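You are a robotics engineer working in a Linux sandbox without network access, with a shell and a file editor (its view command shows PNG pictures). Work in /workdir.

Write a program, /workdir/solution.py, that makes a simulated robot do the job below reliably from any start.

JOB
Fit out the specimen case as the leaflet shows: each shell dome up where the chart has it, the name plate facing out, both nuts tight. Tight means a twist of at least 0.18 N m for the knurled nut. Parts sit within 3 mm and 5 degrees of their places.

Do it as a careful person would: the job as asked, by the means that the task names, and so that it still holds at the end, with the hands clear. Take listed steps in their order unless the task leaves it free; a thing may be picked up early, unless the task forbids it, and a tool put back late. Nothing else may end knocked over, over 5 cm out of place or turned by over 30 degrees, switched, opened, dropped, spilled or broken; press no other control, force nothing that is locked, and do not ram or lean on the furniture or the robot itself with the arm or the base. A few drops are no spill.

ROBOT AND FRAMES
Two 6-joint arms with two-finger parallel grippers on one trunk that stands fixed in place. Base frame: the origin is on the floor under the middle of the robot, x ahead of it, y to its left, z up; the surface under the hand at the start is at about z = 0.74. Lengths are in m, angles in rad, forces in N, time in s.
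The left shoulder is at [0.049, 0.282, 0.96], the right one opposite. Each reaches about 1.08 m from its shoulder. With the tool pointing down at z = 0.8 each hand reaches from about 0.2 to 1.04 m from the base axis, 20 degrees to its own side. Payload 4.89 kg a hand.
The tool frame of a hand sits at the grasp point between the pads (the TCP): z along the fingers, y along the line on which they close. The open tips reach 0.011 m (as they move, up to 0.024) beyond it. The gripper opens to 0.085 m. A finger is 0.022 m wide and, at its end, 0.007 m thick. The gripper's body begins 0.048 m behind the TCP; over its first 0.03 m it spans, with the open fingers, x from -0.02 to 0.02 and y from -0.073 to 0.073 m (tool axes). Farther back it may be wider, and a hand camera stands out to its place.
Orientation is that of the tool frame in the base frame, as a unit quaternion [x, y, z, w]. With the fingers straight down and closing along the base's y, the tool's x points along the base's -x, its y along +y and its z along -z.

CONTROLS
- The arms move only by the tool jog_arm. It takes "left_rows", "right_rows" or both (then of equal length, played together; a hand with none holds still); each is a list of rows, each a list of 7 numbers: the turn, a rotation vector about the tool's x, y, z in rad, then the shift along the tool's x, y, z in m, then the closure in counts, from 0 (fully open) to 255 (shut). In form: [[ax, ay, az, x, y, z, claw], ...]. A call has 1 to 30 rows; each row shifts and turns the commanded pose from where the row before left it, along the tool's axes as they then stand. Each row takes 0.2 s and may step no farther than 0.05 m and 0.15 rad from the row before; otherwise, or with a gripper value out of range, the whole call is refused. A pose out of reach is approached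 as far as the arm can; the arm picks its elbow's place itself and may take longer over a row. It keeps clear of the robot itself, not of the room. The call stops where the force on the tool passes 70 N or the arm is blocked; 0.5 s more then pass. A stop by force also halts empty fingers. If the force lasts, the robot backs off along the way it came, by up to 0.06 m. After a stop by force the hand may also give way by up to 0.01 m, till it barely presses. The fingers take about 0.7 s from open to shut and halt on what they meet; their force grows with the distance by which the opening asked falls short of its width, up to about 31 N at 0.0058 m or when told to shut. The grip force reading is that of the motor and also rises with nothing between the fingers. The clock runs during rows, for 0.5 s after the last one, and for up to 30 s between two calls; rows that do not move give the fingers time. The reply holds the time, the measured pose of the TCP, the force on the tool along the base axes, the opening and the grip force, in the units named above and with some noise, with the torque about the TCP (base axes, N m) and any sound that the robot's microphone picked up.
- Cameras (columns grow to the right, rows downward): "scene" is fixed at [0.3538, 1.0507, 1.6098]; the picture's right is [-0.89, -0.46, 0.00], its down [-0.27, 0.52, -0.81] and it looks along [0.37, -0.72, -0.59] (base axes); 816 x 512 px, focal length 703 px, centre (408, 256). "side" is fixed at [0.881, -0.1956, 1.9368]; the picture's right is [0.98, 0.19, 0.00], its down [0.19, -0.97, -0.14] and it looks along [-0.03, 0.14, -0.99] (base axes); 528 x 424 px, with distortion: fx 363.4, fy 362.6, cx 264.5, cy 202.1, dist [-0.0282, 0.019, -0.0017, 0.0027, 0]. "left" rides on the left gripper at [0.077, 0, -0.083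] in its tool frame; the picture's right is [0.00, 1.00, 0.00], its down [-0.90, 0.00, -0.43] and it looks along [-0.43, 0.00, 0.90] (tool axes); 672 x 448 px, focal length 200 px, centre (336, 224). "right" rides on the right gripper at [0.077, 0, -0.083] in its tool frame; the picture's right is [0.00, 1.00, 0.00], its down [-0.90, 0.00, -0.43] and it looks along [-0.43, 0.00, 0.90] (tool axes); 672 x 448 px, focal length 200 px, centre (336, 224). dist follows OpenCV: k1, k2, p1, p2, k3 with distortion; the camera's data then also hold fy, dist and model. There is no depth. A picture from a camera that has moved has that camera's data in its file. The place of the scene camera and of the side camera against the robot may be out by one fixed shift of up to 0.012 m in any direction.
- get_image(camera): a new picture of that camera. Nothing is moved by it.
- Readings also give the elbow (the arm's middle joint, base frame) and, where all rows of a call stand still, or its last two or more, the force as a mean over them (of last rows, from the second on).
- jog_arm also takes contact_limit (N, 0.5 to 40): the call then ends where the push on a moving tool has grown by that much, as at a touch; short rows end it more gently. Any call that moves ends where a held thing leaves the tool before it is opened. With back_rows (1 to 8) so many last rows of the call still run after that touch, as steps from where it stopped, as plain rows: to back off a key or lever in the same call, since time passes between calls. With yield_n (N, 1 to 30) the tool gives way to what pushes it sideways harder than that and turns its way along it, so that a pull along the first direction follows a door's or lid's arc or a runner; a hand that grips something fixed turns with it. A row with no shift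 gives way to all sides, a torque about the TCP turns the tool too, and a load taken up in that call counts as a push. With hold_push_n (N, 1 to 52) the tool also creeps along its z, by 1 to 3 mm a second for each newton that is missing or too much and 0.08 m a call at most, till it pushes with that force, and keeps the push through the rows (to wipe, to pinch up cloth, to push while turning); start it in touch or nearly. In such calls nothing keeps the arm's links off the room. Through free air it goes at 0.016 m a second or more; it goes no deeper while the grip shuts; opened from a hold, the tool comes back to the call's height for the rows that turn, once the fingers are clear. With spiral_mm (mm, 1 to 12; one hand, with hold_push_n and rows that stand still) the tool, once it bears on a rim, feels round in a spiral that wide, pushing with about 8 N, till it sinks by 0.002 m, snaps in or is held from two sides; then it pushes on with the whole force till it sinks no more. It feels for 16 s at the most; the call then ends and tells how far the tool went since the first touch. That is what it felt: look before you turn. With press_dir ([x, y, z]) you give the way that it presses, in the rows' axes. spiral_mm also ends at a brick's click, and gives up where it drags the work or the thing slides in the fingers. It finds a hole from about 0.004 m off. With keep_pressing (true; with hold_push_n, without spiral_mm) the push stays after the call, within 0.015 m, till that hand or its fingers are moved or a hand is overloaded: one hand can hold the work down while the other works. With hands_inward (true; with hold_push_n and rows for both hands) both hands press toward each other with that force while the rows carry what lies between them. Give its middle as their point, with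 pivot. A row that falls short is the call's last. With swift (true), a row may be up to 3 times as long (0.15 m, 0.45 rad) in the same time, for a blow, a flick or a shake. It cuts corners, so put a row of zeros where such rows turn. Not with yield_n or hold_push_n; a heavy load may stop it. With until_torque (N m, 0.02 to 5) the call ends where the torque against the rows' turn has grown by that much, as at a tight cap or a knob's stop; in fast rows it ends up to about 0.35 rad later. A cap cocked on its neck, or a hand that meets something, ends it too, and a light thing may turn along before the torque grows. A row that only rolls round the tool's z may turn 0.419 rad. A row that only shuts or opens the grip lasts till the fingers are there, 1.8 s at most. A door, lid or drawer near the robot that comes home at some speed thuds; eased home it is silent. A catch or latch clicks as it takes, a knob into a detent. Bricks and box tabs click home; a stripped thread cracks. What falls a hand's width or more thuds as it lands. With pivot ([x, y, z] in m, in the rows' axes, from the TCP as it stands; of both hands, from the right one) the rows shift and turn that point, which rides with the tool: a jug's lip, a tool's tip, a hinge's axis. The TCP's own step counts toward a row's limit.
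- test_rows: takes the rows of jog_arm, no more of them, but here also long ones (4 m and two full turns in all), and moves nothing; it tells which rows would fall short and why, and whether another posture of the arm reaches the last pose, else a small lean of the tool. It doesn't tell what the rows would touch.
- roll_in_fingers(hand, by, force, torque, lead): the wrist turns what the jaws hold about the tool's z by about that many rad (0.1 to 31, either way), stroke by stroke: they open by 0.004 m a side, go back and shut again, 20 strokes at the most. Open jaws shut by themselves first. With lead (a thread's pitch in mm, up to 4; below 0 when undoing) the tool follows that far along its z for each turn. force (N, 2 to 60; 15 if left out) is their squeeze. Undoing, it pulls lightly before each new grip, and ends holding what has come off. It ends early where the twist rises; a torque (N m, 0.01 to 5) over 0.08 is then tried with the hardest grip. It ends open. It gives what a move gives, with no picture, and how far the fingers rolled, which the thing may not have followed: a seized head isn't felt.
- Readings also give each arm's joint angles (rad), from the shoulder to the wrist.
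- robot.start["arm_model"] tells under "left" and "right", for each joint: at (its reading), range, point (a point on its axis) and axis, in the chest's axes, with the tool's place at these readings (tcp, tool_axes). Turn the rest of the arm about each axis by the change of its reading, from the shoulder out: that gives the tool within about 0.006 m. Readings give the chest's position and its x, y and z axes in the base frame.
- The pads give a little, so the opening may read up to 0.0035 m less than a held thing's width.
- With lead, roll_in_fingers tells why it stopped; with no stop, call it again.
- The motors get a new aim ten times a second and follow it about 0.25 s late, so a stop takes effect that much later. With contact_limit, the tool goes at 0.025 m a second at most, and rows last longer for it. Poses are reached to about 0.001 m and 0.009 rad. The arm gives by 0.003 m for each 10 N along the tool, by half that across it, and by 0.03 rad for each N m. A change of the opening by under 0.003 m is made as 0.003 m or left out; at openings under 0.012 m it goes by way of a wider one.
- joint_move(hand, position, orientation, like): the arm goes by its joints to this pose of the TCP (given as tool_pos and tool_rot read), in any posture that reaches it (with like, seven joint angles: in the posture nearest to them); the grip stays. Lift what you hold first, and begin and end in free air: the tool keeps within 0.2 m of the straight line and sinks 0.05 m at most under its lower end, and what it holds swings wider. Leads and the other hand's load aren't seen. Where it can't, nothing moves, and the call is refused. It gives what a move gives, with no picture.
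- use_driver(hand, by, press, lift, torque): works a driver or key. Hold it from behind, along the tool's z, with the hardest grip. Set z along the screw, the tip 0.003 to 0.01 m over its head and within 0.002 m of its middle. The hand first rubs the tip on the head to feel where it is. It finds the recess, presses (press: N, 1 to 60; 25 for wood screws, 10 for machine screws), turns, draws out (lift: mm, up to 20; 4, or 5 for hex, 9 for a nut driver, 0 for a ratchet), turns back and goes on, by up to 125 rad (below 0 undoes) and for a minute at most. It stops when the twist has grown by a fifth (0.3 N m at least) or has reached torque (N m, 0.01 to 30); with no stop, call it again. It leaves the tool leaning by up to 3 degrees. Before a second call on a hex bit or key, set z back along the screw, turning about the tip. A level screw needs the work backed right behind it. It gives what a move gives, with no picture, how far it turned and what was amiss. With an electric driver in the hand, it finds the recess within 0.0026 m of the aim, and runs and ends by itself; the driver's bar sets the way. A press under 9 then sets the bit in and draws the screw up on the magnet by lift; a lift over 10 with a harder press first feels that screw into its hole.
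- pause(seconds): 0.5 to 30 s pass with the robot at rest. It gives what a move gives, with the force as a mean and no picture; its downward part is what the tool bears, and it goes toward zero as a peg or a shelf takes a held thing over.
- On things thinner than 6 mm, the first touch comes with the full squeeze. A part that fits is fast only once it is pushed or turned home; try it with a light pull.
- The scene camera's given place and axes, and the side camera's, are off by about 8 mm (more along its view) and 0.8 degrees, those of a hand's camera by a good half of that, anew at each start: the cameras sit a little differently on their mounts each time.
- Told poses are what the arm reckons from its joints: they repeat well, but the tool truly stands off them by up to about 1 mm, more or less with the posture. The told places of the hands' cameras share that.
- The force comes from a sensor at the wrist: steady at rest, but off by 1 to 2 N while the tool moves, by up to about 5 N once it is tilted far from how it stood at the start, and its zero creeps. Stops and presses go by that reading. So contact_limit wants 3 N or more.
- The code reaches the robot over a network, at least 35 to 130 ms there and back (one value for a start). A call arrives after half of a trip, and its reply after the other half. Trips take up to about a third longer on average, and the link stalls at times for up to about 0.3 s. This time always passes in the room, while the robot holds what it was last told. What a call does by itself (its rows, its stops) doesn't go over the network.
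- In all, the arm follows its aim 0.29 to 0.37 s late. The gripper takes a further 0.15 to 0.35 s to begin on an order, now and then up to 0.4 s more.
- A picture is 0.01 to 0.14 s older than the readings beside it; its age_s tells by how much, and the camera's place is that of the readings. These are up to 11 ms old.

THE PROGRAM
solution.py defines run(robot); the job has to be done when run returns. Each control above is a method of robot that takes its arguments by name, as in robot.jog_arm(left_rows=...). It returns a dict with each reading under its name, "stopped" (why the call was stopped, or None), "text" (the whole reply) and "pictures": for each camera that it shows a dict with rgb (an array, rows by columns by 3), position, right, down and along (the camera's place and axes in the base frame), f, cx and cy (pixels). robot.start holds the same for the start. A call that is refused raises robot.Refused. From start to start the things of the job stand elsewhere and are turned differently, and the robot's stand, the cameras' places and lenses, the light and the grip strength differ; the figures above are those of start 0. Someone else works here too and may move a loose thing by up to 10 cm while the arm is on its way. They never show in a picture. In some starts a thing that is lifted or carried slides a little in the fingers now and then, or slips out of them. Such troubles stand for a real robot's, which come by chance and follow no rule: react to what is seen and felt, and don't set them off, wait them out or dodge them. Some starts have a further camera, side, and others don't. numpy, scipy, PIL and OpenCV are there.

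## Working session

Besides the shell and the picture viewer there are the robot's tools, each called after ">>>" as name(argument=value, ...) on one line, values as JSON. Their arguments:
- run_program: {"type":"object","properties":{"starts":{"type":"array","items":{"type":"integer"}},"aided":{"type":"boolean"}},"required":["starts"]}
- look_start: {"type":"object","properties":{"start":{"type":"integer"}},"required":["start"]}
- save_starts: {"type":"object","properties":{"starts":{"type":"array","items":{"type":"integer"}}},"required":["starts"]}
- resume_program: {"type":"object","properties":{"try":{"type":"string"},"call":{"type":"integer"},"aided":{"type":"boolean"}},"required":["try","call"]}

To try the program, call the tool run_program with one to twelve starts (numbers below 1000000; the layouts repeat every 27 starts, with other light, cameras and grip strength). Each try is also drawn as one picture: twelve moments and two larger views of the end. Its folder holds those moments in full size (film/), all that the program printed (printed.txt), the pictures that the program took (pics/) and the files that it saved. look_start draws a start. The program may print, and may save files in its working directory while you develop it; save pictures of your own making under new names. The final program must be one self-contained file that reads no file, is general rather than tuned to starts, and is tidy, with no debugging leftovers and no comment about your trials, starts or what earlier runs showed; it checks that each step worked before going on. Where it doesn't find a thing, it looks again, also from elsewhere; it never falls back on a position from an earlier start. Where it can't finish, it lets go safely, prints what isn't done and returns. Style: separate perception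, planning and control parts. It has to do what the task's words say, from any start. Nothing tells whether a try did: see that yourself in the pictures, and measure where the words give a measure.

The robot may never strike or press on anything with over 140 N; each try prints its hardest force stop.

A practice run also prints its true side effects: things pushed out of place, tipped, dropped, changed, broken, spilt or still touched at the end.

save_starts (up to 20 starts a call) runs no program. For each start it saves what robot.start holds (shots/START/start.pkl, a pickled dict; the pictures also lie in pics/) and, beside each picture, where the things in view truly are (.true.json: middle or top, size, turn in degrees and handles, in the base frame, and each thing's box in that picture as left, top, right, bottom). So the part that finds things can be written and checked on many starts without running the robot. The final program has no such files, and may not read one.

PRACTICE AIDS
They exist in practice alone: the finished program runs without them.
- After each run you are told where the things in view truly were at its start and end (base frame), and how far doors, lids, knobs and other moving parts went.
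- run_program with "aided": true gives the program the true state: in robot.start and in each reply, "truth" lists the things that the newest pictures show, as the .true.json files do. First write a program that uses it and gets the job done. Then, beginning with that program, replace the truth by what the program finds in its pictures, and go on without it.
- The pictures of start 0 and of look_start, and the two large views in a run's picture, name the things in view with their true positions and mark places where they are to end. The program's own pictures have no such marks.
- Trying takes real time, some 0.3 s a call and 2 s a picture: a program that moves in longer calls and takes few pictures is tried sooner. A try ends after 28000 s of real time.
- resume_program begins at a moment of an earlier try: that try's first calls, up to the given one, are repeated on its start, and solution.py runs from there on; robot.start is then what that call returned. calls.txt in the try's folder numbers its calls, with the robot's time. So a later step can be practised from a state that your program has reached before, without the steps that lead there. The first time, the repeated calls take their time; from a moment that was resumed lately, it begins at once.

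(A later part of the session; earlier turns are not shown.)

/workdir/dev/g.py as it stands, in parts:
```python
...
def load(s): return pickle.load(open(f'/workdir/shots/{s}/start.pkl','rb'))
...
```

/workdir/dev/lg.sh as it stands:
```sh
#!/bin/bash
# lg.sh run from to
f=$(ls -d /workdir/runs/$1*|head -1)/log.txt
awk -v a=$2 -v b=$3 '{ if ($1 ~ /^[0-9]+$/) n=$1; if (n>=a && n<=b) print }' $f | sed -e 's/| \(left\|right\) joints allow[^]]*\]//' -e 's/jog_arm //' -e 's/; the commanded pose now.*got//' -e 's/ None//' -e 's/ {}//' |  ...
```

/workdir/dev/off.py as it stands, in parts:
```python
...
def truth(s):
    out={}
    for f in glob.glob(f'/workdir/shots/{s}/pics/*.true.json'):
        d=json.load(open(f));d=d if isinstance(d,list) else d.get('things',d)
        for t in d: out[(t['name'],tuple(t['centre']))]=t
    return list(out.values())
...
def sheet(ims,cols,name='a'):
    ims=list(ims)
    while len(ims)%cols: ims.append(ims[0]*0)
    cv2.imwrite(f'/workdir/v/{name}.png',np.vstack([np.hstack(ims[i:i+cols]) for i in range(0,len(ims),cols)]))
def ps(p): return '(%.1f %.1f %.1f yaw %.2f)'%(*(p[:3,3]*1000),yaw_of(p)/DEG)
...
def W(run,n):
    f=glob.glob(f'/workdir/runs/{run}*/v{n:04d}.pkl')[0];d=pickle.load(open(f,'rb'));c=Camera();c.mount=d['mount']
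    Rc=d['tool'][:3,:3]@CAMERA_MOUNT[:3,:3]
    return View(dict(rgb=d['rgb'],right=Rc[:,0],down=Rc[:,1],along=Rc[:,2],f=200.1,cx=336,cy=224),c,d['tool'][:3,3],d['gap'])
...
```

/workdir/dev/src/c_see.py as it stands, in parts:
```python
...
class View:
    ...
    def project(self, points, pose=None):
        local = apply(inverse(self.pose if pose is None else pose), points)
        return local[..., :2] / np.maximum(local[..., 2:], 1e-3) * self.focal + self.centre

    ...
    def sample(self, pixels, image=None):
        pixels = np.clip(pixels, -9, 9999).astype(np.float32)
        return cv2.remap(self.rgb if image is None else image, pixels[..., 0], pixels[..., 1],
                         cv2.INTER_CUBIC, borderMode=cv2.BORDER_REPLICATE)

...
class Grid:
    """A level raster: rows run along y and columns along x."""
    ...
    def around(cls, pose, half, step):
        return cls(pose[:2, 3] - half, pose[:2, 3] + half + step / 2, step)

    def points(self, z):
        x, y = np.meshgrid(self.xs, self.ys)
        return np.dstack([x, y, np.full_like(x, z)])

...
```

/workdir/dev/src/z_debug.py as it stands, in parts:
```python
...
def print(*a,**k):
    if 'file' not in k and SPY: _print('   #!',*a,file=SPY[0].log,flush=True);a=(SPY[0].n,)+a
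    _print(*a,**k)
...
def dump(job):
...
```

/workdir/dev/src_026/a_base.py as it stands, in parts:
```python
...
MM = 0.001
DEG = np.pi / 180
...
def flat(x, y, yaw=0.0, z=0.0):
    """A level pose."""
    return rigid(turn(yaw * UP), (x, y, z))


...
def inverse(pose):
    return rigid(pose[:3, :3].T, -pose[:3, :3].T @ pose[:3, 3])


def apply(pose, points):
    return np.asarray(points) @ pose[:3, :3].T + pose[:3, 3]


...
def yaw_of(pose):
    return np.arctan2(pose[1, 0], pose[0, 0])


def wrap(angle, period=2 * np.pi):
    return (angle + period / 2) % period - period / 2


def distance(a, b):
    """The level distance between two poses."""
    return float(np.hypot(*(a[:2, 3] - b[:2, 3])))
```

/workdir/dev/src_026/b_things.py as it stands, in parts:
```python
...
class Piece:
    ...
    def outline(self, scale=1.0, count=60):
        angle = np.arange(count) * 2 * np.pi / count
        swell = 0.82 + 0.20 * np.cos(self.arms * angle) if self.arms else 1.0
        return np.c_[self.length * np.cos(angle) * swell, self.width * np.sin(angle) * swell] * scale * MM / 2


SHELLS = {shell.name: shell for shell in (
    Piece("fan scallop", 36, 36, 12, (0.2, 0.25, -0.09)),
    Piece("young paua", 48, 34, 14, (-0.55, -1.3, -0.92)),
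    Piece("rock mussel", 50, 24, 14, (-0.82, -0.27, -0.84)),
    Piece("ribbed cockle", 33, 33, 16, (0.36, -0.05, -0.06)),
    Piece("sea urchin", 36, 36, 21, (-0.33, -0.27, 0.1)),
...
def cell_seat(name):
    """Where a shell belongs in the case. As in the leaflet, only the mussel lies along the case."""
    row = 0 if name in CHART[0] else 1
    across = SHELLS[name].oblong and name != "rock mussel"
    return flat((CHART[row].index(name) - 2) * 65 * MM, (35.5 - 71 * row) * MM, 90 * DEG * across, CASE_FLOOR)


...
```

View /workdir/v/a.png

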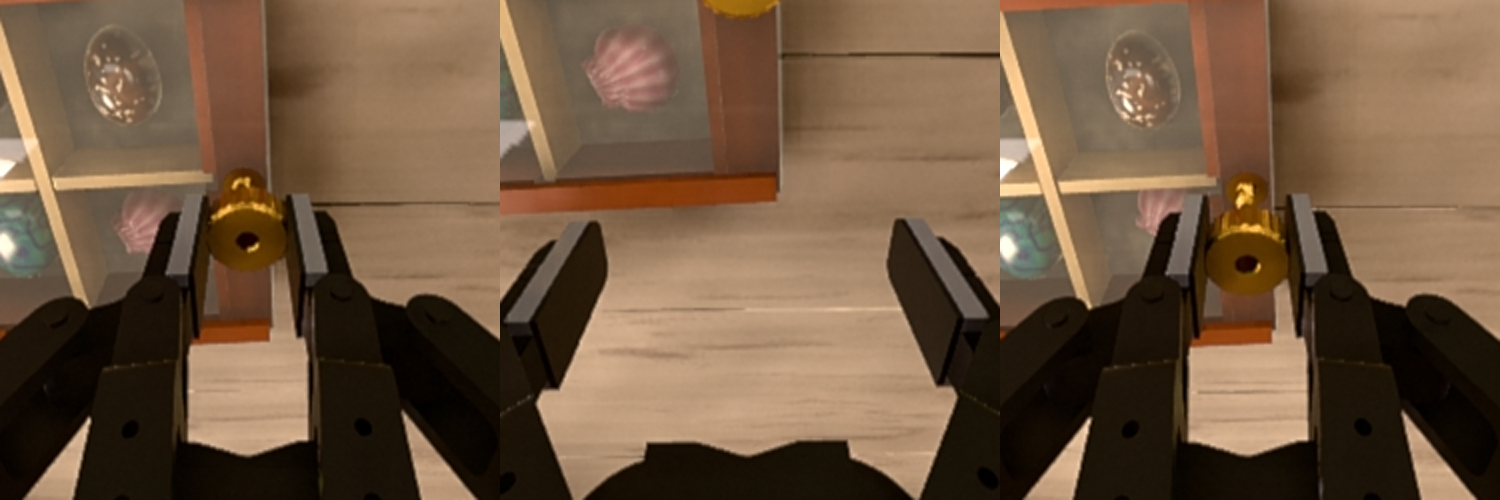

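```bash
cd /workdir/dev; cat > t1.py <<'E'
from off import *
for f in sorted(glob.glob('/workdir/runs/027_start37/v0*.pkl'))[-14:]:
    d=pickle.load(open(f,'rb'));T={t['name']:t for t in d['truth'] or []}
    print(f[-8:],[(k,T[k]['centre'],T[k]['yaw'],T[k]['tilt']) for k in ('specimen case','fan scallop','spotted cowrie') if k in T])
for w in ('open','final'):
    T={t['name']:t for t in json.load(open(f'/workdir/runs/027_start37/{w}.json'))}
    print(w,[(k,T[k]['centre'],T[k]['yaw'],T[k]['tilt']) for k in ('specimen case','fan scallop','spotted cowrie') if k in T])
E
python3 t1.py; grep -n "#!" ../runs/027_start39/log.txt
```

```text
0358.pkl [('specimen case', [0.714, 0.068, 0.767], -87.0, 0), ('fan scallop', [0.748, 0.199, 0.754], 21.0, 0), ('spotted cowrie', [0.676, 0.196, 0.758], -170.0, 0)]
0364.pkl [('specimen case', [0.714, 0.068, 0.767], -87.0, 0), ('fan scallop', [0.748, 0.199, 0.754], 21.0, 0), ('spotted cowrie', [0.676, 0.196, 0.758], -170.0, 0)]
0366.pkl [('specimen case', [0.714, 0.068, 0.767], -87.0, 0), ('fan scallop', [0.748, 0.199, 0.754], 21.0, 0), ('spotted cowrie', [0.676, 0.196, 0.758], -170.0, 0)]
0374.pkl [('specimen case', [0.713, 0.067, 0.767], -87.0, 0), ('fan scallop', [0.747, 0.198, 0.754], 21.0, 0), ('spotted cowrie', [0.675, 0.194, 0.757], -170.0, 0)]
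0376.pkl [('specimen case', [0.713, 0.067, 0.767], -87.0, 0), ('fan scallop', [0.747, 0.198, 0.754], 21.0, 0), ('spotted cowrie', [0.675, 0.194, 0.757], -170.0, 0)]
0378.pkl [('specimen case', [0.713, 0.067, 0.767], -87.0, 0), ('fan scallop', [0.747, 0.198, 0.754], 21.0, 0), ('spotted cowrie', [0.675, 0.194, 0.757], -170.0, 0)]
0380.pkl [('specimen case', [0.713, 0.067, 0.767], -87.0, 0), ('fan scallop', [0.747, 0.198, 0.754], 21.0, 0), ('spotted cowrie', [0.675, 0.194, 0.757], -170.0, 0)]
0391.pkl [('specimen case', [0.713, 0.067, 0.767], -87.0, 0), ('fan scallop', [0.747, 0.198, 0.754], 21.0, 0), ('spotted cowrie', [0.675, 0.194, 0.757], -170.0, 0)]
0398.pkl [('specimen case', [0.713, 0.067, 0.767], -87.0, 0), ('fan scallop', [0.747, 0.198, 0.754], 21.0, 0), ('spotted cowrie', [0.675, 0.194, 0.757], -170.0, 0)]
0416.pkl [('specimen case', [0.713, 0.067, 0.767], -87.0, 0), ('fan scallop', [0.747, 0.198, 0.754], 21.0, 0), ('spotted cowrie', [0.676, 0.194, 0.757], -170.0, 0)]
0422.pkl [('specimen case', [0.713, 0.068, 0.767], -87.0, 0), ('fan scallop', [0.737, 0.209, 0.754], 50.0, 0), ('spotted cowrie', [0.675, 0.201, 0.757], -170.0, 0)]
0438.pkl [('specimen case', [0.713, 0.068, 0.767], -87.0, 0), ('fan scallop', [0.736, 0.208, 0.754], 50.0, 0), ('spotted cowrie', [0.675, 0.201, 0.757], -169.0, 0)]
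0444.pkl [('specimen case', [0.713, 0.068, 0.767], -87.0, 0), ('fan scallop', [0.736, 0.208, 0.754], 50.0, 0), ('spotted cowrie', [0.675, 0.201, 0.757], -169.0, 0)]
0460.pkl [('specimen case', [0.713, 0.068, 0.767], -87.0, 0), ('fan scallop', [0.737, 0.208, 0.754], 50.0, 0), ('spotted cowrie', [0.675, 0.201, 0.757], -169.0, 0)]
open [('specimen case', [0.714, 0.068, 0.767], -87.0, 0), ('fan scallop', [0.748, 0.199, 0.754], 21.0, 0), ('spotted cowrie', [0.676, 0.196, 0.758], -170.0, 0)]
final [('specimen case', [0.901, 0.048, 0.767], -90.0, 0), ('fan scallop', [0.931, 0.187, 0.754], 47.0, 0), ('spotted cowrie', [0.869, 0.183, 0.757], -172.0, 0)]
281:   #! sea urchin: the right hand missed its grip
381:   #! cushion star: the left hand missed its grip
393:   #! cushion star: the left hand missed its grip
405:   #! cushion star: the left hand missed its grip
417:   #! cushion star: the left hand missed its grip
420:   #! FAILED cushion star
```

View /workdir/start0/pics/000_scene.png

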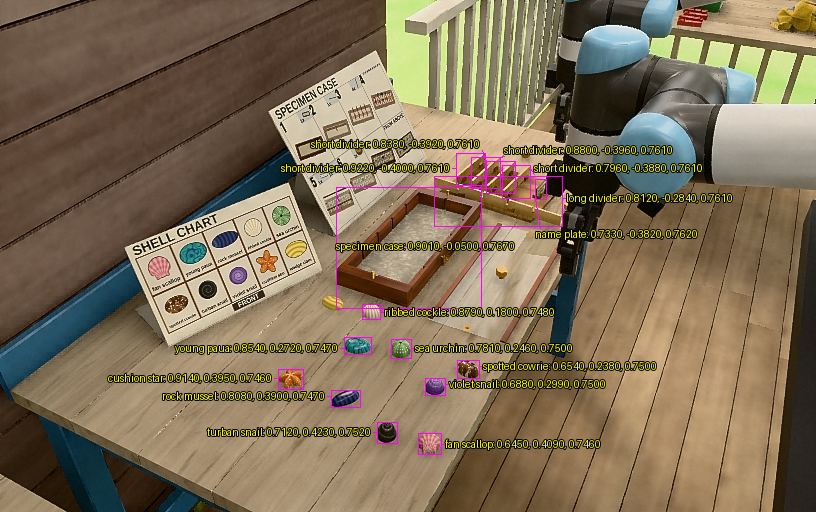

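```bash
cd /workdir/dev; ./lg.sh 027_start39 272 284 220; ./lg.sh 027_start39 370 394 220; ls ../runs/027_start39 | grep -v pkl; cat ../runs/027_start39/printed.txt | tail
```

```text
272 get_image left
   # sight cushion star 0.02 (1004.1 233.1 740.0 yaw 3.50) 0.71 in case (-292.4 275.7 0.0 yaw 95.18) TRUE (-293.3 276.6 0.0 yaw -47.32) tilt 0
273 left 3 t 540.9 [1.0036, 0.2333, 0.7954] [-0.033, 0.991, 0.006, 0.128] F [0.1, 0.0, 0.2] M [-0.02, 0.01, -0.02] gap 0.0529 0.1 
274 left 15 {'contact_limit': 3} t 544.5 [1.0035, 0.2334, 0.7626] [-0.033, 0.991, 0.006, 0.127] F [-0.1, 0.9, 1.3] M [-0.12, 0.01, -0.05] gap 0.0529 0.0 stopped in row 15 (left hand): the force on the tool changed by as 
   # take cushion star width 40.80 short 4.50 yaw 3.80
275 left 1 t 545.4 [1.0036, 0.2332, 0.7648] [-0.033, 0.991, 0.006, 0.128] F [-0.2, -0.1, 0.2] M [0.01, -0.04, -0.04] gap 0.0529 0.1 
276 left 1 t 547.3 [1.0047, 0.2352, 0.7769] [-0.034, 0.991, 0.006, 0.13] F [-2.8, 5.0, 18.7] M [0.02, 0.2, -0.05] gap 0.0 20.4 
277 left 1 t 549.4 [1.0045, 0.2351, 0.7774] [-0.034, 0.991, 0.006, 0.13] F [-0.1, 0.4, 0.5] M [-0.05, -0.02, -0.04] gap 0.008 0.1 
   #! cushion star: the left hand missed its grip
278 left 2 t 550.5 [1.0038, 0.2334, 0.8185] [-0.034, 0.991, 0.006, 0.13] F [-0.2, -0.3, -0.3] M [0.03, -0.05, -0.03] gap 0.008 0.0 
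279 right 1 t 551.4 [0.5579, -0.4993, 0.9786] [0.003, 1.0, 0.003, 0.001] F [-0.4, -1.1, -0.3] M [0.14, -0.05, 0.01] gap 0.0848 0.1 
280 left 3 t 553.4 [1.0094, 0.2451, 0.8509] [0.001, 0.992, 0.0, 0.128] F [0.2, -0.3, -0.6] M [0.02, -0.01, -0.02] gap 0.0852 0.1 
281 get_image left
   # sight cushion star 0.02 (1007.8 229.6 740.0 yaw 5.00) 0.70 in case (-289.0 279.5 0.0 yaw 96.68) TRUE (-288.4 279.8 0.0 yaw -47.32) tilt 0
282 left 3 t 555.5 [1.007, 0.2289, 0.7941] [-0.032, 0.991, 0.004, 0.129] F [0.2, 0.1, 0.3] M [-0.02, 0.03, -0.06] gap 0.0524 0.1 
283 left 15 {'contact_limit': 3} t 559.1 [1.0072, 0.229, 0.7629] [-0.032, 0.991, 0.004, 0.129] F [-0.4, -0.1, 0.8] M [-0.01, -0.02, 0.0] gap 0.0524 0.3 stopped in row 15 (left hand): the force on the tool changed by as m
   # take cushion star width 40.82 short 4.83 yaw 3.64
284 left 1 t 560.0 [1.007, 0.229, 0.7647] [-0.032, 0.991, 0.004, 0.129] F [0.4, -0.1, 0.4] M [-0.03, 0.04, -0.04] gap 0.0524 0.1 
370 left 1 t 734.1 [0.7604, 0.0768, 0.812] [-0.401, 0.916, -0.001, 0.0] F [-0.4, 0.3, 0.3] M [-0.06, -0.09, -0.01] gap 0.0348 25.2 
371 left 18 {'contact_limit': 3} t 738.5 [0.7597, 0.0767, 0.7725] [-0.401, 0.916, 0.0, 0.0] F [0.4, 1.0, 0.5] M [-0.16, 0.01, -0.01] gap 0.0348 24.6 stopped in row 18 (left hand): the force on the tool changed by as much
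   # put 4.59 34.80
372 left 1 t 740.2 [0.7597, 0.0767, 0.7725] [-0.401, 0.916, -0.001, 0.0] F [0.3, 0.8, 0.5] M [-0.13, 0.02, -0.01] gap 0.0388 0.0 
373 left 4 t 741.7 [0.7598, 0.0767, 0.8077] [-0.401, 0.916, 0.0, 0.001] F [0.7, 0.7, -0.4] M [-0.09, 0.09, -0.03] gap 0.0388 0.0 
374 left 8 t 744.0 [0.8366, 0.077, 0.8218] [0.001, 1.0, 0.004, -0.002] F [0.5, 0.7, -0.1] M [-0.1, 0.06, -0.02] gap 0.0848 0.1 
375 get_image left
   # refit case 0 (720.4 -50.6 739.7 yaw -91.76) 0.93 153 moved 0.65
   # sight fan scallop 0.02 (758.7 76.3 748.0 yaw 0.00) 0.55 in case (-128.0 34.4 8.0 yaw 91.76) TRUE (-128.7 34.7 8.0 yaw 21.76) tilt 0
376 left 4 t 745.7 [0.7585, 0.0758, 0.817] [0.013, 1.0, -0.001, 0.002] F [0.7, 0.6, 0.0] M [-0.11, 0.09, -0.01] gap 0.0177 0.0 
377 left 17 {'contact_limit': 3} t 749.6 [0.7582, 0.0755, 0.783] [0.013, 1.0, -0.001, 0.001] F [0.6, -0.2, 0.3] M [0.03, 0.12, -0.01] gap 0.0177 0.1 stopped in row 17 (left hand): the force on the tool changed by as much
   # steer 6.37 0.00 [1.15 1.95]
378 left 1 t 750.6 [0.7598, 0.0774, 0.7829] [0.013, 1.0, -0.001, 0.001] F [0.1, -0.3, 0.1] M [0.03, -0.01, -0.02] gap 0.0177 0.1 
379 left 4 t 752.1 [0.7598, 0.0772, 0.8183] [0.013, 1.0, -0.001, 0.001] F [-0.1, 0.0, -0.7] M [0.01, -0.02, -0.02] gap 0.0177 0.1 
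380 left 4 t 754.2 [0.837, 0.0781, 0.8222] [0.001, 1.0, 0.0, -0.001] F [0.1, 0.3, -0.1] M [-0.06, 0.0, -0.03] gap 0.0848 0.2 
381 get_image left
   # refit case 0 (720.0 -51.1 741.0 yaw -91.81) 0.90 154 moved 0.63
   # sight fan scallop 0.02 (758.8 76.8 748.0 yaw 0.00) 0.50 in case (-129.1 34.8 8.0 yaw 91.81) TRUE (-129.3 35.0 8.0 yaw 21.81) tilt 0
   # DONE fan scallop
382 left 9 t 757.0 [0.7503, 0.316, 0.8223] [0.0, 1.0, 0.0, -0.001] F [0.3, 0.0, 0.4] M [0.0, 0.03, -0.02] gap 0.0848 0.1 
383 get_image left
   # sight spotted cowrie 0.02 (665.0 315.1 740.0 yaw 102.50) 0.81 in case (-364.3 -66.5 0.0 yaw -165.69) TRUE (-365.2 -66.6 0.0 yaw -164.19) tilt 0
384 left 12 t 760.3 [0.664, 0.3146, 0.7941] [0.626, 0.78, -0.002, -0.002] F [0.3, 0.8, 0.4] M [-0.12, 0.02, -0.02] gap 0.0388 0.0 
385 left 15 {'contact_limit': 3} t 764.0 [0.6646, 0.3148, 0.7628] [0.626, 0.78, -0.002, -0.002] F [0.3, 0.5, 1.0] M [-0.1, 0.05, -0.03] gap 0.0388 0.1 stopped in row 15 (left hand): the force on the tool changed by as mu
   # take spotted cowrie width 27.00 short 4.56 yaw -77.50
386 left 1 t 765.0 [0.6648, 0.3147, 0.7638] [0.626, 0.78, -0.002, -0.002] F [0.0, 0.7, -0.1] M [-0.12, -0.02, -0.04] gap 0.0388 0.1 
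387 left 1 t 766.2 [0.6648, 0.3147, 0.7639] [0.626, 0.78, -0.002, -0.002] F [0.2, 0.9, 0.4] M [-0.14, 0.03, -0.04] gap 0.0264 24.2 
   # gap 26.40
388 left 22 t 771.3 [0.6889, 0.0795, 0.8115] [0.017, 1.0, -0.001, 0.0] F [0.5, -0.4, 0.0] M [0.06, 0.05, -0.03] gap 0.0264 24.9 
389 get_image left
   # refit case 0 (720.1 -51.1 739.8 yaw -91.73) 0.87 194 moved 0.11
390 left 1 t 772.4 [0.689, 0.0798, 0.8118] [0.017, 1.0, -0.001, 0.0] F [0.7, -0.3, 0.0] M [0.04, 0.08, -0.02] gap 0.0264 24.5 
391 left 18 {'contact_limit': 3} t 776.7 [0.6884, 0.0792, 0.7721] [0.017, 1.0, -0.001, 0.0] F [0.9, 0.7, 1.3] M [-0.1, 0.12, -0.03] gap 0.0264 25.0 stopped in row 18 (left hand): the force on the tool changed by as much 
   # put 4.24 26.40
392 left 1 t 778.0 [0.6884, 0.0792, 0.7721] [0.012, 1.0, -0.001, 0.0] F [0.4, 0.8, 0.6] M [-0.11, 0.04, -0.03] gap 0.0304 0.0 
393 left 4 t 779.5 [0.6889, 0.0796, 0.8072] [0.012, 1.0, -0.001, 0.0] F [0.0, 0.3, 0.3] M [-0.04, -0.02, -0.04] gap 0.0304 0.1 
394 left 4 t 781.6 [0.765, 0.08, 0.8218] [-0.001, 1.0, -0.001, 0.0] F [0.0, 0.8, 0.3] M [-0.12, 0.01, -0.03] gap 0.0852 0.1 
calls.txt
film
film.png
final.json
log.txt
open.json
pics
printed.txt
solution.py
192 sea urchin: the right hand missed its grip
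259 cushion star: the left hand missed its grip
268 cushion star: the left hand missed its grip
277 cushion star: the left hand missed its grip
286 cushion star: the left hand missed its grip
288 FAILED cushion star
```

```bash
cd /workdir/runs; for r in 026* 027*; do echo "== $r: $(grep -v '^$' $r/printed.txt | cut -c1-70 | tr '\n' ';' | cut -c1-420)"; done; grep -h "left the tool" 02[67]*/log.txt | cut -c1-110
```

```text
== 026_start100: 379 name plate: the name plate didn't go into its holder;389 name plate: a part has left the rack;391 name plate: a part has left the rack;393 name plate: a part has left the rack;395 FAILED name plate;434 first nut: a nut didn't get tight;455 first nut: a nut didn't get tight;476 first nut: a nut didn't get tight;
== 026_start101: 49 calibrating the left camera: the left camera could not be calibrate;59 calibrating the left camera: the left camera could not be calibrate;183 wedge clam: the left hand was stopped: stopped in row 5 (left hand;330 rock mussel: the case is not where it was;334 rock mussel: the case is not where it was;338 rock mussel: the case is not where it was;342 rock mussel: the case is not where it was;344 FAILED rock mussel;
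== 026_start102: 212 cushion star: the left hand missed its grip;273 rock mussel: the left hand missed its grip;421 name plate: the name plate didn't go into its holder;431 name plate: a part has left the rack;433 name plate: a part has left the rack;435 name plate: a part has left the rack;437 FAILED name plate;
== 026_start103: 27 bringing the case within reach: the right hand was stopped: stopped;31 bringing the case within reach: the lid is not where it was;35 bringing the case within reach: the lid is not where it was;39 bringing the case within reach: the lid is not where it was;41 FAILED bringing the case within reach;
== 026_start104: 234 cushion star: the left hand was stopped: stopped in row 4 (left ha;260 rock mussel: the left hand missed its grip;437 first nut: the lid is not where it was;
== 026_start113: 20 finding the things: the left camera could not be calibrated;45 bringing the case within reach: the lid is out of reach;49 bringing the case within reach: the lid is out of reach;53 bringing the case within reach: the lid is out of reach;57 bringing the case within reach: the lid is out of reach;59 FAILED bringing the case within reach;
== 027_start32: 382 wedge clam: the left hand was stopped in row 3 (left hand): the he;392 wedge clam: the left hand was stopped in row 3 (left hand): the he;
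== 027_start33: 
== 027_start34: 175 wedge clam: the left hand missed its grip;
== 027_start35: 224 cushion star: the fingers met something beside the cushion star;230 cushion star: the fingers met something beside the cushion star;236 cushion star: the fingers met something beside the cushion star;242 cushion star: the fingers met something beside the cushion star;244 FAILED cushion star;306 turban snail: the left hand was stopped in row 14 (left hand): the;318 turban snail: the left hand was stopped in row 8 
== 027_start36: 256 violet snail: the left hand was stopped in row 12 (left hand): the;
== 027_start37: 409 first nut: a nut didn't go onto its stud;
== 027_start38: 314 cushion star: the left hand missed its grip;
== 027_start39: 192 sea urchin: the right hand missed its grip;259 cushion star: the left hand missed its grip;268 cushion star: the left hand missed its grip;277 cushion star: the left hand missed its grip;286 cushion star: the left hand missed its grip;288 FAILED cushion star;
== 027_start40: 180 sea urchin: the left hand was stopped in row 20 (left hand): the f;206 wedge clam: the fingers met something beside the wedge clam;
== 027_start41: 51 calibrating the left camera: a camera could not be calibrated;61 calibrating the left camera: a camera could not be calibrated;71 calibrating the left camera: a camera could not be calibrated;81 calibrating the left camera: a camera could not be calibrated;83 FAILED calibrating the left camera;
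== 027_start42: 149 short divider 4: the right hand missed its grip;157 short divider 4: the right hand missed its grip;165 short divider 4: the right hand missed its grip;173 short divider 4: the right hand missed its grip;175 FAILED short divider 4;
== 027_start43: 
183 jog_arm left 28 {} t 373.9 [0.7726, 0.3265, 0.8284] [-0.389, 0.921, 0.003, 0.0] F [-0.1, 0.1, -0.2] M [-0.
   #! wedge clam: the left hand was stopped: stopped in row 5 (left hand): the held thing left the tool; the c
213 jog_arm left 2 {} t 426.1 [0.7394, 0.2996, 0.8182] [0.141, 0.99, -0.002, -0.002] F [-0.3, -0.5, -0.1] M [0
27 jog_arm right 16 {} t 58.3 [0.7089, -0.2038, 0.8389] [-0.008, 0.994, 0.001, 0.105] F [-0.1, -0.2, -0.5] M [
   #! bringing the case within reach: the right hand was stopped: stopped in row 13 (right hand): the held thi
234 jog_arm left 14 {} t 475.4 [0.9644, 0.1989, 0.8215] [-0.01, 0.999, -0.001, 0.051] F [-0.5, 0.0, 0.7] M [-0
   #! cushion star: the left hand was stopped: stopped in row 4 (left hand): the held thing left the tool; the
260 jog_arm left 1 {} t 528.9 [0.9678, 0.3125, 0.7649] [0.057, 0.998, -0.003, 0.025] F [-0.5, -1.1, 1.9] M [0.
382 jog_arm left 12 {} t 790.3 [0.9685, 0.2823, 0.7941] [-0.052, 0.998, 0.0, 0.026] F [-0.5, 0.1, -0.2] M [-0.
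   #! wedge clam: the left hand was stopped in row 3 (left hand): the held thing left the tool; the commanded 
392 jog_arm left 11 {} t 805.7 [0.9693, 0.2791, 0.8035] [-0.051, 0.997, 0.004, 0.052] F [-0.3, -0.1, -1.0] M [
   #! wedge clam: the left hand was stopped in row 3 (left hand): the held thing left the tool; the commanded 
218 jog_arm left 7 {'contact_limit': 3} t 462.0 [0.8915, 0.1369, 0.7754] [0.296, 0.954, -0.017, 0.049] F [-0.5
306 jog_arm left 20 {} t 634.0 [0.7055, 0.0729, 0.8267] [0.243, 0.97, 0.002, 0.002] F [-1.2, 0.9, -0.8] M [-0.
   #! turban snail: the left hand was stopped in row 14 (left hand): the held thing left the tool; the command
318 jog_arm left 16 {} t 652.8 [0.7117, 0.0884, 0.8266] [-0.321, 0.947, 0.002, 0.003] F [-1.1, 1.0, -0.4] M [-
   #! turban snail: the left hand was stopped in row 8 (left hand): the held thing left the tool; the commande
256 jog_arm left 27 {} t 519.6 [0.6728, 0.2235, 0.8271] [0.129, 0.992, 0.003, -0.002] F [0.7, 0.4, -0.6] M [-0
   #! violet snail: the left hand was stopped in row 12 (left hand): the held thing left the tool; the command
257 jog_arm left 1 {} t 517.8 [0.9997, 0.2366, 0.7775] [-0.032, 0.994, 0.004, 0.107] F [-0.3, 0.5, 2.1] M [-0.
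181 jog_arm left 1 {} t 368.9 [0.7393, 0.1523, 0.7848] [0.002, 1.0, 0.0, -0.002] F [-1.1, 0.7, 0.1] M [-0.13, 
```

```bash
cd /workdir/dev; cat > t1.py <<'E'
from off import *
for s in range(27):
    T=truth(s);out=[]
    for t in T:
        if t['name'] in SHELLS:
            r=np.hypot(t['centre'][0]-.06,t['centre'][1]-.42)
            if r>.905: out.append('%s %.3f(%.2f,%.2f)'%(t['name'].split()[1],r,*t['centre'][:2]))
    print(s,'; '.join(out))
E
python3 t1.py
```

```text
0 
1 scallop 0.943(1.00,0.31); paua 0.985(0.99,0.10); urchin 0.920(0.93,0.12); snail 1.087(1.04,-0.06)
2 paua 0.919(0.97,0.53)
3 scallop 0.927(0.97,0.24)
4 paua 0.945(0.97,0.17); star 0.919(0.97,0.31)
5 mussel 0.940(0.97,0.21)
6 urchin 0.924(0.97,0.25)
7 scallop 0.977(1.01,0.20); cockle 0.914(0.97,0.47); snail 0.947(1.00,0.31)
8 star 0.931(0.94,0.12)
9 cockle 0.948(1.00,0.27)
10 
11 scallop 0.908(0.96,0.33); paua 1.004(1.04,0.22)
12 snail 0.937(0.99,0.33); star 0.957(1.00,0.24)
13 snail 0.971(1.01,0.23)
14 scallop 0.962(0.99,0.18); cockle 0.907(0.96,0.35)
15 mussel 0.918(0.96,0.26); urchin 0.936(0.95,0.14); snail 0.968(1.03,0.37)
16 
17 cowrie 0.927(0.98,0.31)
18 star 0.935(0.98,0.24)
19 cockle 0.922(0.97,0.27)
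20 scallop 0.906(0.94,0.21); mussel 1.012(1.07,0.46)
21 mussel 0.931(0.96,0.19); cockle 0.928(0.98,0.33)
22 cockle 0.946(0.99,0.26); snail 1.005(1.05,0.27)
23 mussel 0.910(0.96,0.31); star 0.928(0.96,0.20)
24 scallop 0.944(0.99,0.27); paua 0.973(1.01,0.19)
25 snail 0.930(0.99,0.48)
26 paua 0.933(0.99,0.30)
```

```bash
cd /workdir/dev
python3 sh0.py; cat > t1.py <<'E'
from off import *
for run in sorted(glob.glob(f'/workdir/runs/027*')):
    try: T=json.load(open(run+'/open.json'))
    except: continue
    P=lambda t: flat(*t['centre'][:2],t['yaw']*DEG,t['foot_top_z'][0])
    c=[t for t in T if t['name']=='specimen case'][0];C=P(c)@flat(0,3*MM)
    print(run[-2:],*[ps(inverse(cell_seat(t['name']))@inverse(C)@P(t)) for t in T if t['name'] in('young paua','spotted cowrie')])
E
python3 t1.py
```

```text
fan scallop     table n= 9 own [-0.   0.1] [0.5 0.6] base [0.1 0. ] 
fan scallop      case n=12 own [-0.2  0.1] [0.8 0.5] base [-0.2 -0.3] 
young paua      table n=10 own [0.1 0.4] [0.6 0.4] base [-0.1 -0.1] yaw -0.6 +- 1.9
young paua       case n=17 own [-0.1  0.4] [0.4 0.7] base [-0.2 -0.2] yaw -1.8 +- 1.7
rock mussel     table n=10 own [-0.1 -0.1] [0.4 0.7] base [ 0.  -0.3] yaw -0.2 +- 1.2
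rock mussel      case n= 9 own [-0.2  0.2] [0.6 0.7] base [-0.2 -0.1] yaw 0.2 +- 1.6
ribbed cockle   table n= 8 own [-0.1  0.4] [0.3 0.4] base [0.  0.1] 
ribbed cockle    case n= 9 own [-0.2  0.4] [0.5 0.6] base [0.3 0.3] 
sea urchin      table n=10 own [0.1 0.4] [0.8 0.4] base [ 0.1 -0.4] 
sea urchin       case n=11 own [0.1 0. ] [0.7 0.6] base [ 0.2 -0.2] 
spotted cowrie  table n= 8 own [-0.  -0.1] [0.7 0.5] base [ 0.2 -0.1] yaw 0.3 +- 4.5
spotted cowrie   case n=33 own [-0.6  0.2] [1.6 0.8] base [-0.2  0.3] yaw -5.8 +- 14.0
turban snail    table n=12 own [-0.5 -0.1] [0.8 0.8] base [-0.3  0. ] 
turban snail     case n=29 own [-0.1  1.1] [2.3 1.8] base [ 0.2 -0.6] 
violet snail    table n=10 own [-0.3  0.2] [0.5 0.6] base [-0.4 -0.3] 
violet snail     case n= 9 own [ 0.  -0.1] [0.6 0.5] base [-0.1 -0.3] 
cushion star    table n= 9 own [-1.8 -0. ] [0.6 0.4] base [0.2 0. ] yaw -0.4 +- 0.5
cushion star     case n=10 own [-1.5 -0. ] [0.6 0.5] base [-0.6  0.4] yaw 0.3 +- 0.8
32 (0.5 1.0 0.0 yaw -176.00) (-0.5 -1.0 0.0 yaw -2.00)
33 (-0.9 1.1 0.0 yaw -176.00) (0.7 -1.5 0.0 yaw -4.00)
34 (-3.5 2.2 0.0 yaw -177.00) (0.7 0.3 0.0 yaw -8.00)
35 (2.0 1.0 0.0 yaw -178.00) (0.3 -0.1 0.0 yaw -2.00)
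36 (0.8 -0.3 0.0 yaw -175.00) (-0.0 -0.8 0.0 yaw -176.00)
37 (2.1 2.0 0.0 yaw -177.00) (1.3 -0.2 0.0 yaw -173.00)
38 (2.6 0.3 0.0 yaw 4.00) (1.8 0.6 0.0 yaw -6.00)
39 (2.3 -0.5 0.0 yaw 3.00) (-2.0 -1.1 0.0 yaw -178.00)
40 (1.3 -0.6 0.0 yaw -178.00) (-0.1 -0.1 0.0 yaw 177.00)
42 (2.7 -1.4 0.0 yaw 2.00) (2.0 0.1 0.0 yaw 12.00)
43 (2.5 -2.0 0.0 yaw 5.00) (0.5 -0.0 0.0 yaw 174.00)
```

```bash
cd /workdir/dev; cat > sh2.py <<'E'
from off import *
D=pickle.load(open('shells.pkl','rb'))
D=[d for d in D if d['true'] is not None and distance(d['got'],d['true'])<.008 and np.linalg.norm((d['tool']@d['mount'])[:2,3]-d['true'][:2,3])<.02]
ims=[]
for name in ('spotted cowrie','turban snail'):
  for ic in (False,True):
    E=[d for d in D if d['name']==name and d['incase']==ic];seen=set();k=0
    for d in E:
        if d['run'] in seen or k>=8: continue
        seen.add(d['run']);k+=1
        v=W(d['run'],d['n']);p=SHELLS[name];g=Grid.around(d['true'],.032,.00035)
        px=v.project(g.points(d['true'][2,3]+.3*p.height*MM));im=np.clip(v.sample(px),0,255)[:,:,::-1].astype(np.uint8).copy()
        for q in apply(d['true'],np.c_[p.outline(count=16),np.zeros(16)]): cv2.circle(im,tuple(np.round((q[:2]-g.low)/g.step).astype(int)),1,(255,255,0),-1)
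        ims.append(im[:182,:182])
    while len(ims)%8: ims.append(ims[0]*0)
sheet(ims,8)
E
python3 sh2.py
```

```text
(no output)
```

View /workdir/v/a.png

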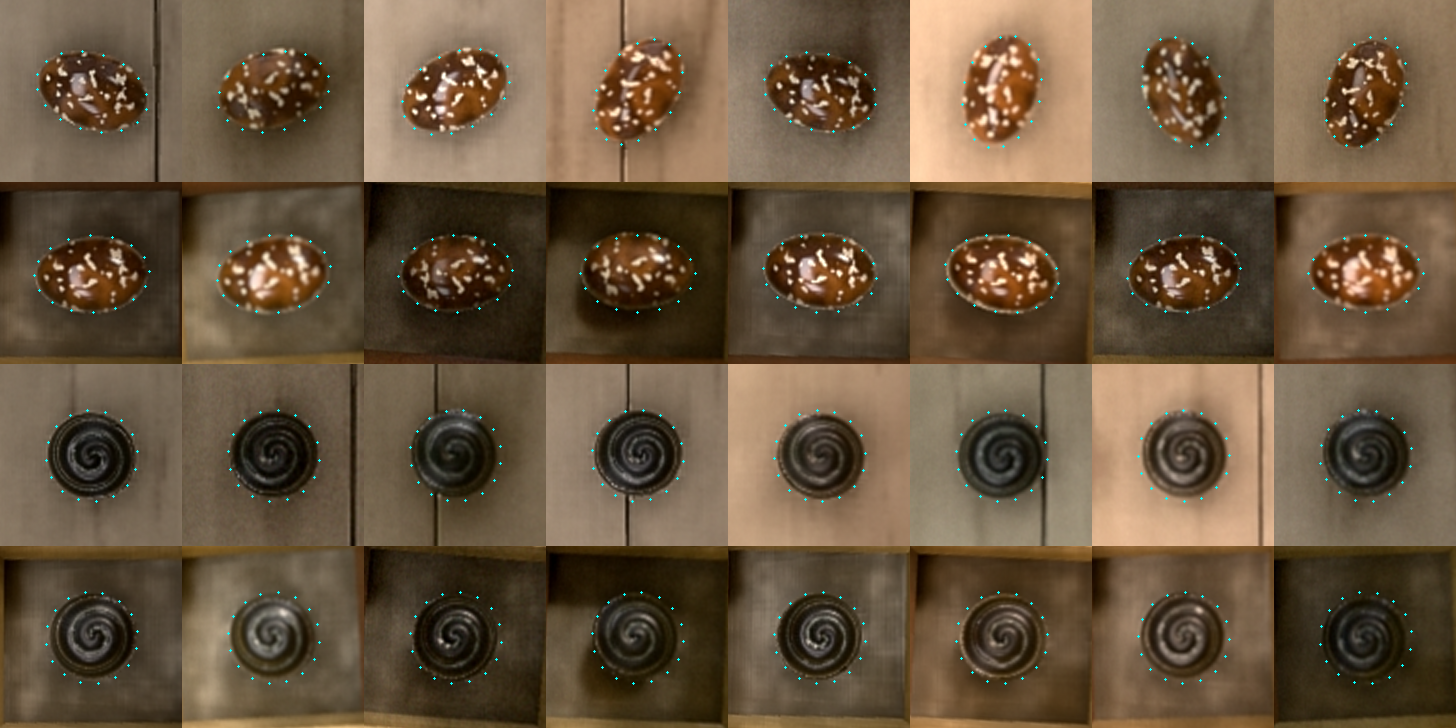

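```bash
cd /workdir/dev; cat > sh3.py <<'E'
from off import *
from scipy.optimize import minimize
D=pickle.load(open('shells.pkl','rb'))
D=[d for d in D if d['true'] is not None and distance(d['got'],d['true'])<.008 and np.linalg.norm((d['tool']@d['mount'])[:2,3]-d['true'][:2,3])<.02]
seen={};E=[]
for d in D:
    k=(d['run'],d['name'],d['incase']);seen[k]=seen.get(k,0)+1
    if seen[k]<=2: E.append(d)
for d in E:
    v=W(d['run'],d['n']);p=SHELLS[d['name']];g=Grid.around(d['got'],.036,.0004)
    d['g']=g;d['rgb']=v.sample(v.project(g.points(d['got'][2,3]+.3*p.height*MM)))
pickle.dump([{k:v for k,v in d.items() if k!='g'} for d in E],open('shells2.pkl','wb'))
E
python3 sh3.py; cat > sh4.py <<'E'
from off import *
from scipy.optimize import minimize
E=pickle.load(open('shells2.pkl','rb'))
def refine(d,sat,outw,sig,chroma):
    p=SHELLS[d['name']];g=Grid.around(d['got'],.036,.0004)
    c=np.log(np.maximum(d['rgb'],0)+8);m=c.mean(2,keepdims=True);c=(m+chroma*(c-m)).astype(np.float32)
    s=cv2.GaussianBlur(c,(0,0),sig);sl=cv2.Sobel(s,-1,1,0)+1j*cv2.Sobel(s,-1,0,1);dd=-(sl**2).sum(2);f=dd/(abs(dd)+sat)
    F=np.dstack([f.real,f.imag,abs(f)]).astype(np.float32);F=cv2.GaussianBlur(F,(0,0),1.0)
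    o=p.outline(count=120);t=np.roll(o,-1,0)-np.roll(o,1,0);t=t[:,0]+1j*t[:,1];t/=abs(t);o=o[:,0]+1j*o[:,1];n=-1j*t
    c0=complex(*(d['got'][:2,3]-g.low));y0=yaw_of(d['got'])
    def score(X):
        r=np.exp(1j*(y0+X[:,2:3]*DEG));S=0
        def samp(e):
            q=((o+n*(X[:,3:4]+e)*MM)*r+c0+(X[:,:1]+1j*X[:,1:2])*MM)/g.step
            return cv2.remap(F,q.real.astype(np.float32),q.imag.astype(np.float32),cv2.INTER_LINEAR)
        a=samp(0);tt=(t*r)**2
        return (a[...,0]*tt.real+a[...,1]*tt.imag).mean(1)-outw*samp(1.8)[...,2].mean(1)
    x=np.array([0,0,0,-.5]);turns=p.oblong or p.arms
    for span,cnt in (((5,5,24*turns,0),(11,11,9,1)),((1,1,4*turns,.8),(5,5,5,5)),((.4,.4,1.5*turns,.3),(5,5,5,5))):
        X=x+np.stack(np.meshgrid(*[np.linspace(-a,a,k) if a else [0] for a,k in zip(span,cnt)]),-1).reshape(-1,4)
        S=score(X);x=X[S.argmax()]
    return flat(*(d['got'][:2,3]+x[:2]*MM),y0+x[2]*DEG,d['got'][2,3]),x[3],S.max()
for par in eval(sys.argv[1]):
    print(par)
    for name in SHELLS:
        out=[]
        for ic in (False,True):
            R=[(refine(d,*par),d) for d in E if d['name']==name and d['incase']==ic]
            if not R: continue
            o=np.array([[*(inverse(d['true'])@r[0])[:2,3]/MM,wrap(yaw_of(inverse(d['true'])@r[0]),np.pi*(.4 if 'star' in name else 1))/DEG,r[1],r[2]] for r,d in R])
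            out.append('%4.1f %4.1f sd %.1f %.1f'%(*o.mean(0)[:2],*o.std(0)[:2])+(' yaw %4.1f sd %.1f'%(o[:,2].mean(),o[:,2].std()) if SHELLS[name].oblong else '')+' sz %.1f sc %.2f/%.2f'%(o[:,3].mean(),o[:,4].mean(),o[:,4].min()))
        print('  %-8s'%name[-7:],' | '.join(out))
E
python3 sh4.py "[(.25,0,1,1),(.15,.7,1,2)]"
```

```text
(0.25, 0, 1, 1)
  scallop   0.0  0.5 sd 0.6 0.5 sz -0.5 sc 0.41/0.33 |  0.0  1.0 sd 0.8 0.6 sz -1.0 sc 0.42/0.32
  ng paua   0.2  0.4 sd 0.5 0.5 yaw -0.3 sd 2.0 sz -0.8 sc 0.82/0.80 | -0.1  0.3 sd 0.4 0.8 yaw -0.5 sd 0.6 sz -1.1 sc 0.86/0.83
   mussel  -0.0 -0.0 sd 0.5 0.6 yaw  0.3 sd 0.5 sz -0.8 sc 0.80/0.74 | -0.1  0.2 sd 0.6 0.5 yaw -0.1 sd 0.3 sz -1.1 sc 0.89/0.87
   cockle  -0.1  0.1 sd 0.3 0.5 sz -0.5 sc 0.61/0.51 | -0.4 -0.0 sd 0.4 0.5 sz -0.6 sc 0.63/0.55
   urchin  -0.1  0.5 sd 0.7 0.3 sz -0.3 sc 0.39/0.30 |  0.1  0.1 sd 0.7 0.6 sz -0.4 sc 0.52/0.42
   cowrie   0.1  0.1 sd 0.6 0.7 yaw -0.7 sd 0.7 sz -1.0 sc 0.63/0.56 | -0.0  0.3 sd 1.1 1.3 yaw -1.3 sd 6.3 sz -1.2 sc 0.69/0.48
  n snail  -0.0  0.1 sd 0.5 0.4 sz -1.2 sc 0.81/0.66 |  0.2  0.2 sd 0.9 0.5 sz -1.5 sc 0.72/0.62
  t snail   0.0  0.0 sd 0.9 0.6 sz -1.1 sc 0.72/0.62 | -0.1 -0.2 sd 0.8 0.5 sz -1.1 sc 0.78/0.73
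  on star  -1.8  0.0 sd 0.5 0.4 sz 0.1 sc 0.61/0.58 | -1.5 -0.0 sd 0.6 0.5 sz 0.1 sc 0.73/0.67
  ge clam  
(0.15, 0.7, 1, 2)
  scallop   0.0  0.3 sd 0.4 0.6 sz -0.3 sc 0.30/0.26 | -0.1  0.5 sd 0.6 0.6 sz -0.5 sc 0.29/0.12
  ng paua  -0.1  0.4 sd 0.5 0.5 yaw -0.2 sd 1.0 sz -0.0 sc 0.67/0.61 | -0.2  0.3 sd 0.4 0.8 yaw -0.9 sd 0.5 sz -0.2 sc 0.59/0.45
   mussel  -0.1 -0.0 sd 0.4 0.6 yaw  0.2 sd 0.6 sz -0.1 sc 0.67/0.63 | -0.3  0.1 sd 0.6 0.5 yaw  0.1 sd 0.5 sz -0.6 sc 0.61/0.44
   cockle  -0.0  0.2 sd 0.3 0.5 sz -0.3 sc 0.40/0.27 | -0.3  0.0 sd 0.4 0.5 sz -0.4 sc 0.35/0.26
   urchin  -0.0  0.5 sd 0.7 0.3 sz -0.1 sc 0.36/0.30 |  0.1  0.0 sd 0.7 0.6 sz -0.1 sc 0.40/0.28
   cowrie  -0.0 -0.0 sd 0.6 0.8 yaw  0.6 sd 1.1 sz -0.5 sc 0.44/0.31 | -0.3  0.1 sd 2.0 0.9 yaw -5.1 sd 14.5 sz -0.5 sc 0.37/0.01
  n snail  -0.2 -0.0 sd 0.6 0.4 sz -0.9 sc 0.59/0.40 | -0.1  0.2 sd 0.7 0.4 sz -1.2 sc 0.43/0.18
  t snail  -0.3  0.1 sd 0.4 0.6 sz -0.0 sc 0.58/0.51 | -0.1 -0.0 sd 0.7 0.5 sz -0.3 sc 0.52/0.39
  on star  -1.8 -0.0 sd 0.5 0.4 sz 0.5 sc 0.52/0.44 | -1.5  0.0 sd 0.6 0.5 sz 0.5 sc 0.55/0.42
  ge clam  
```

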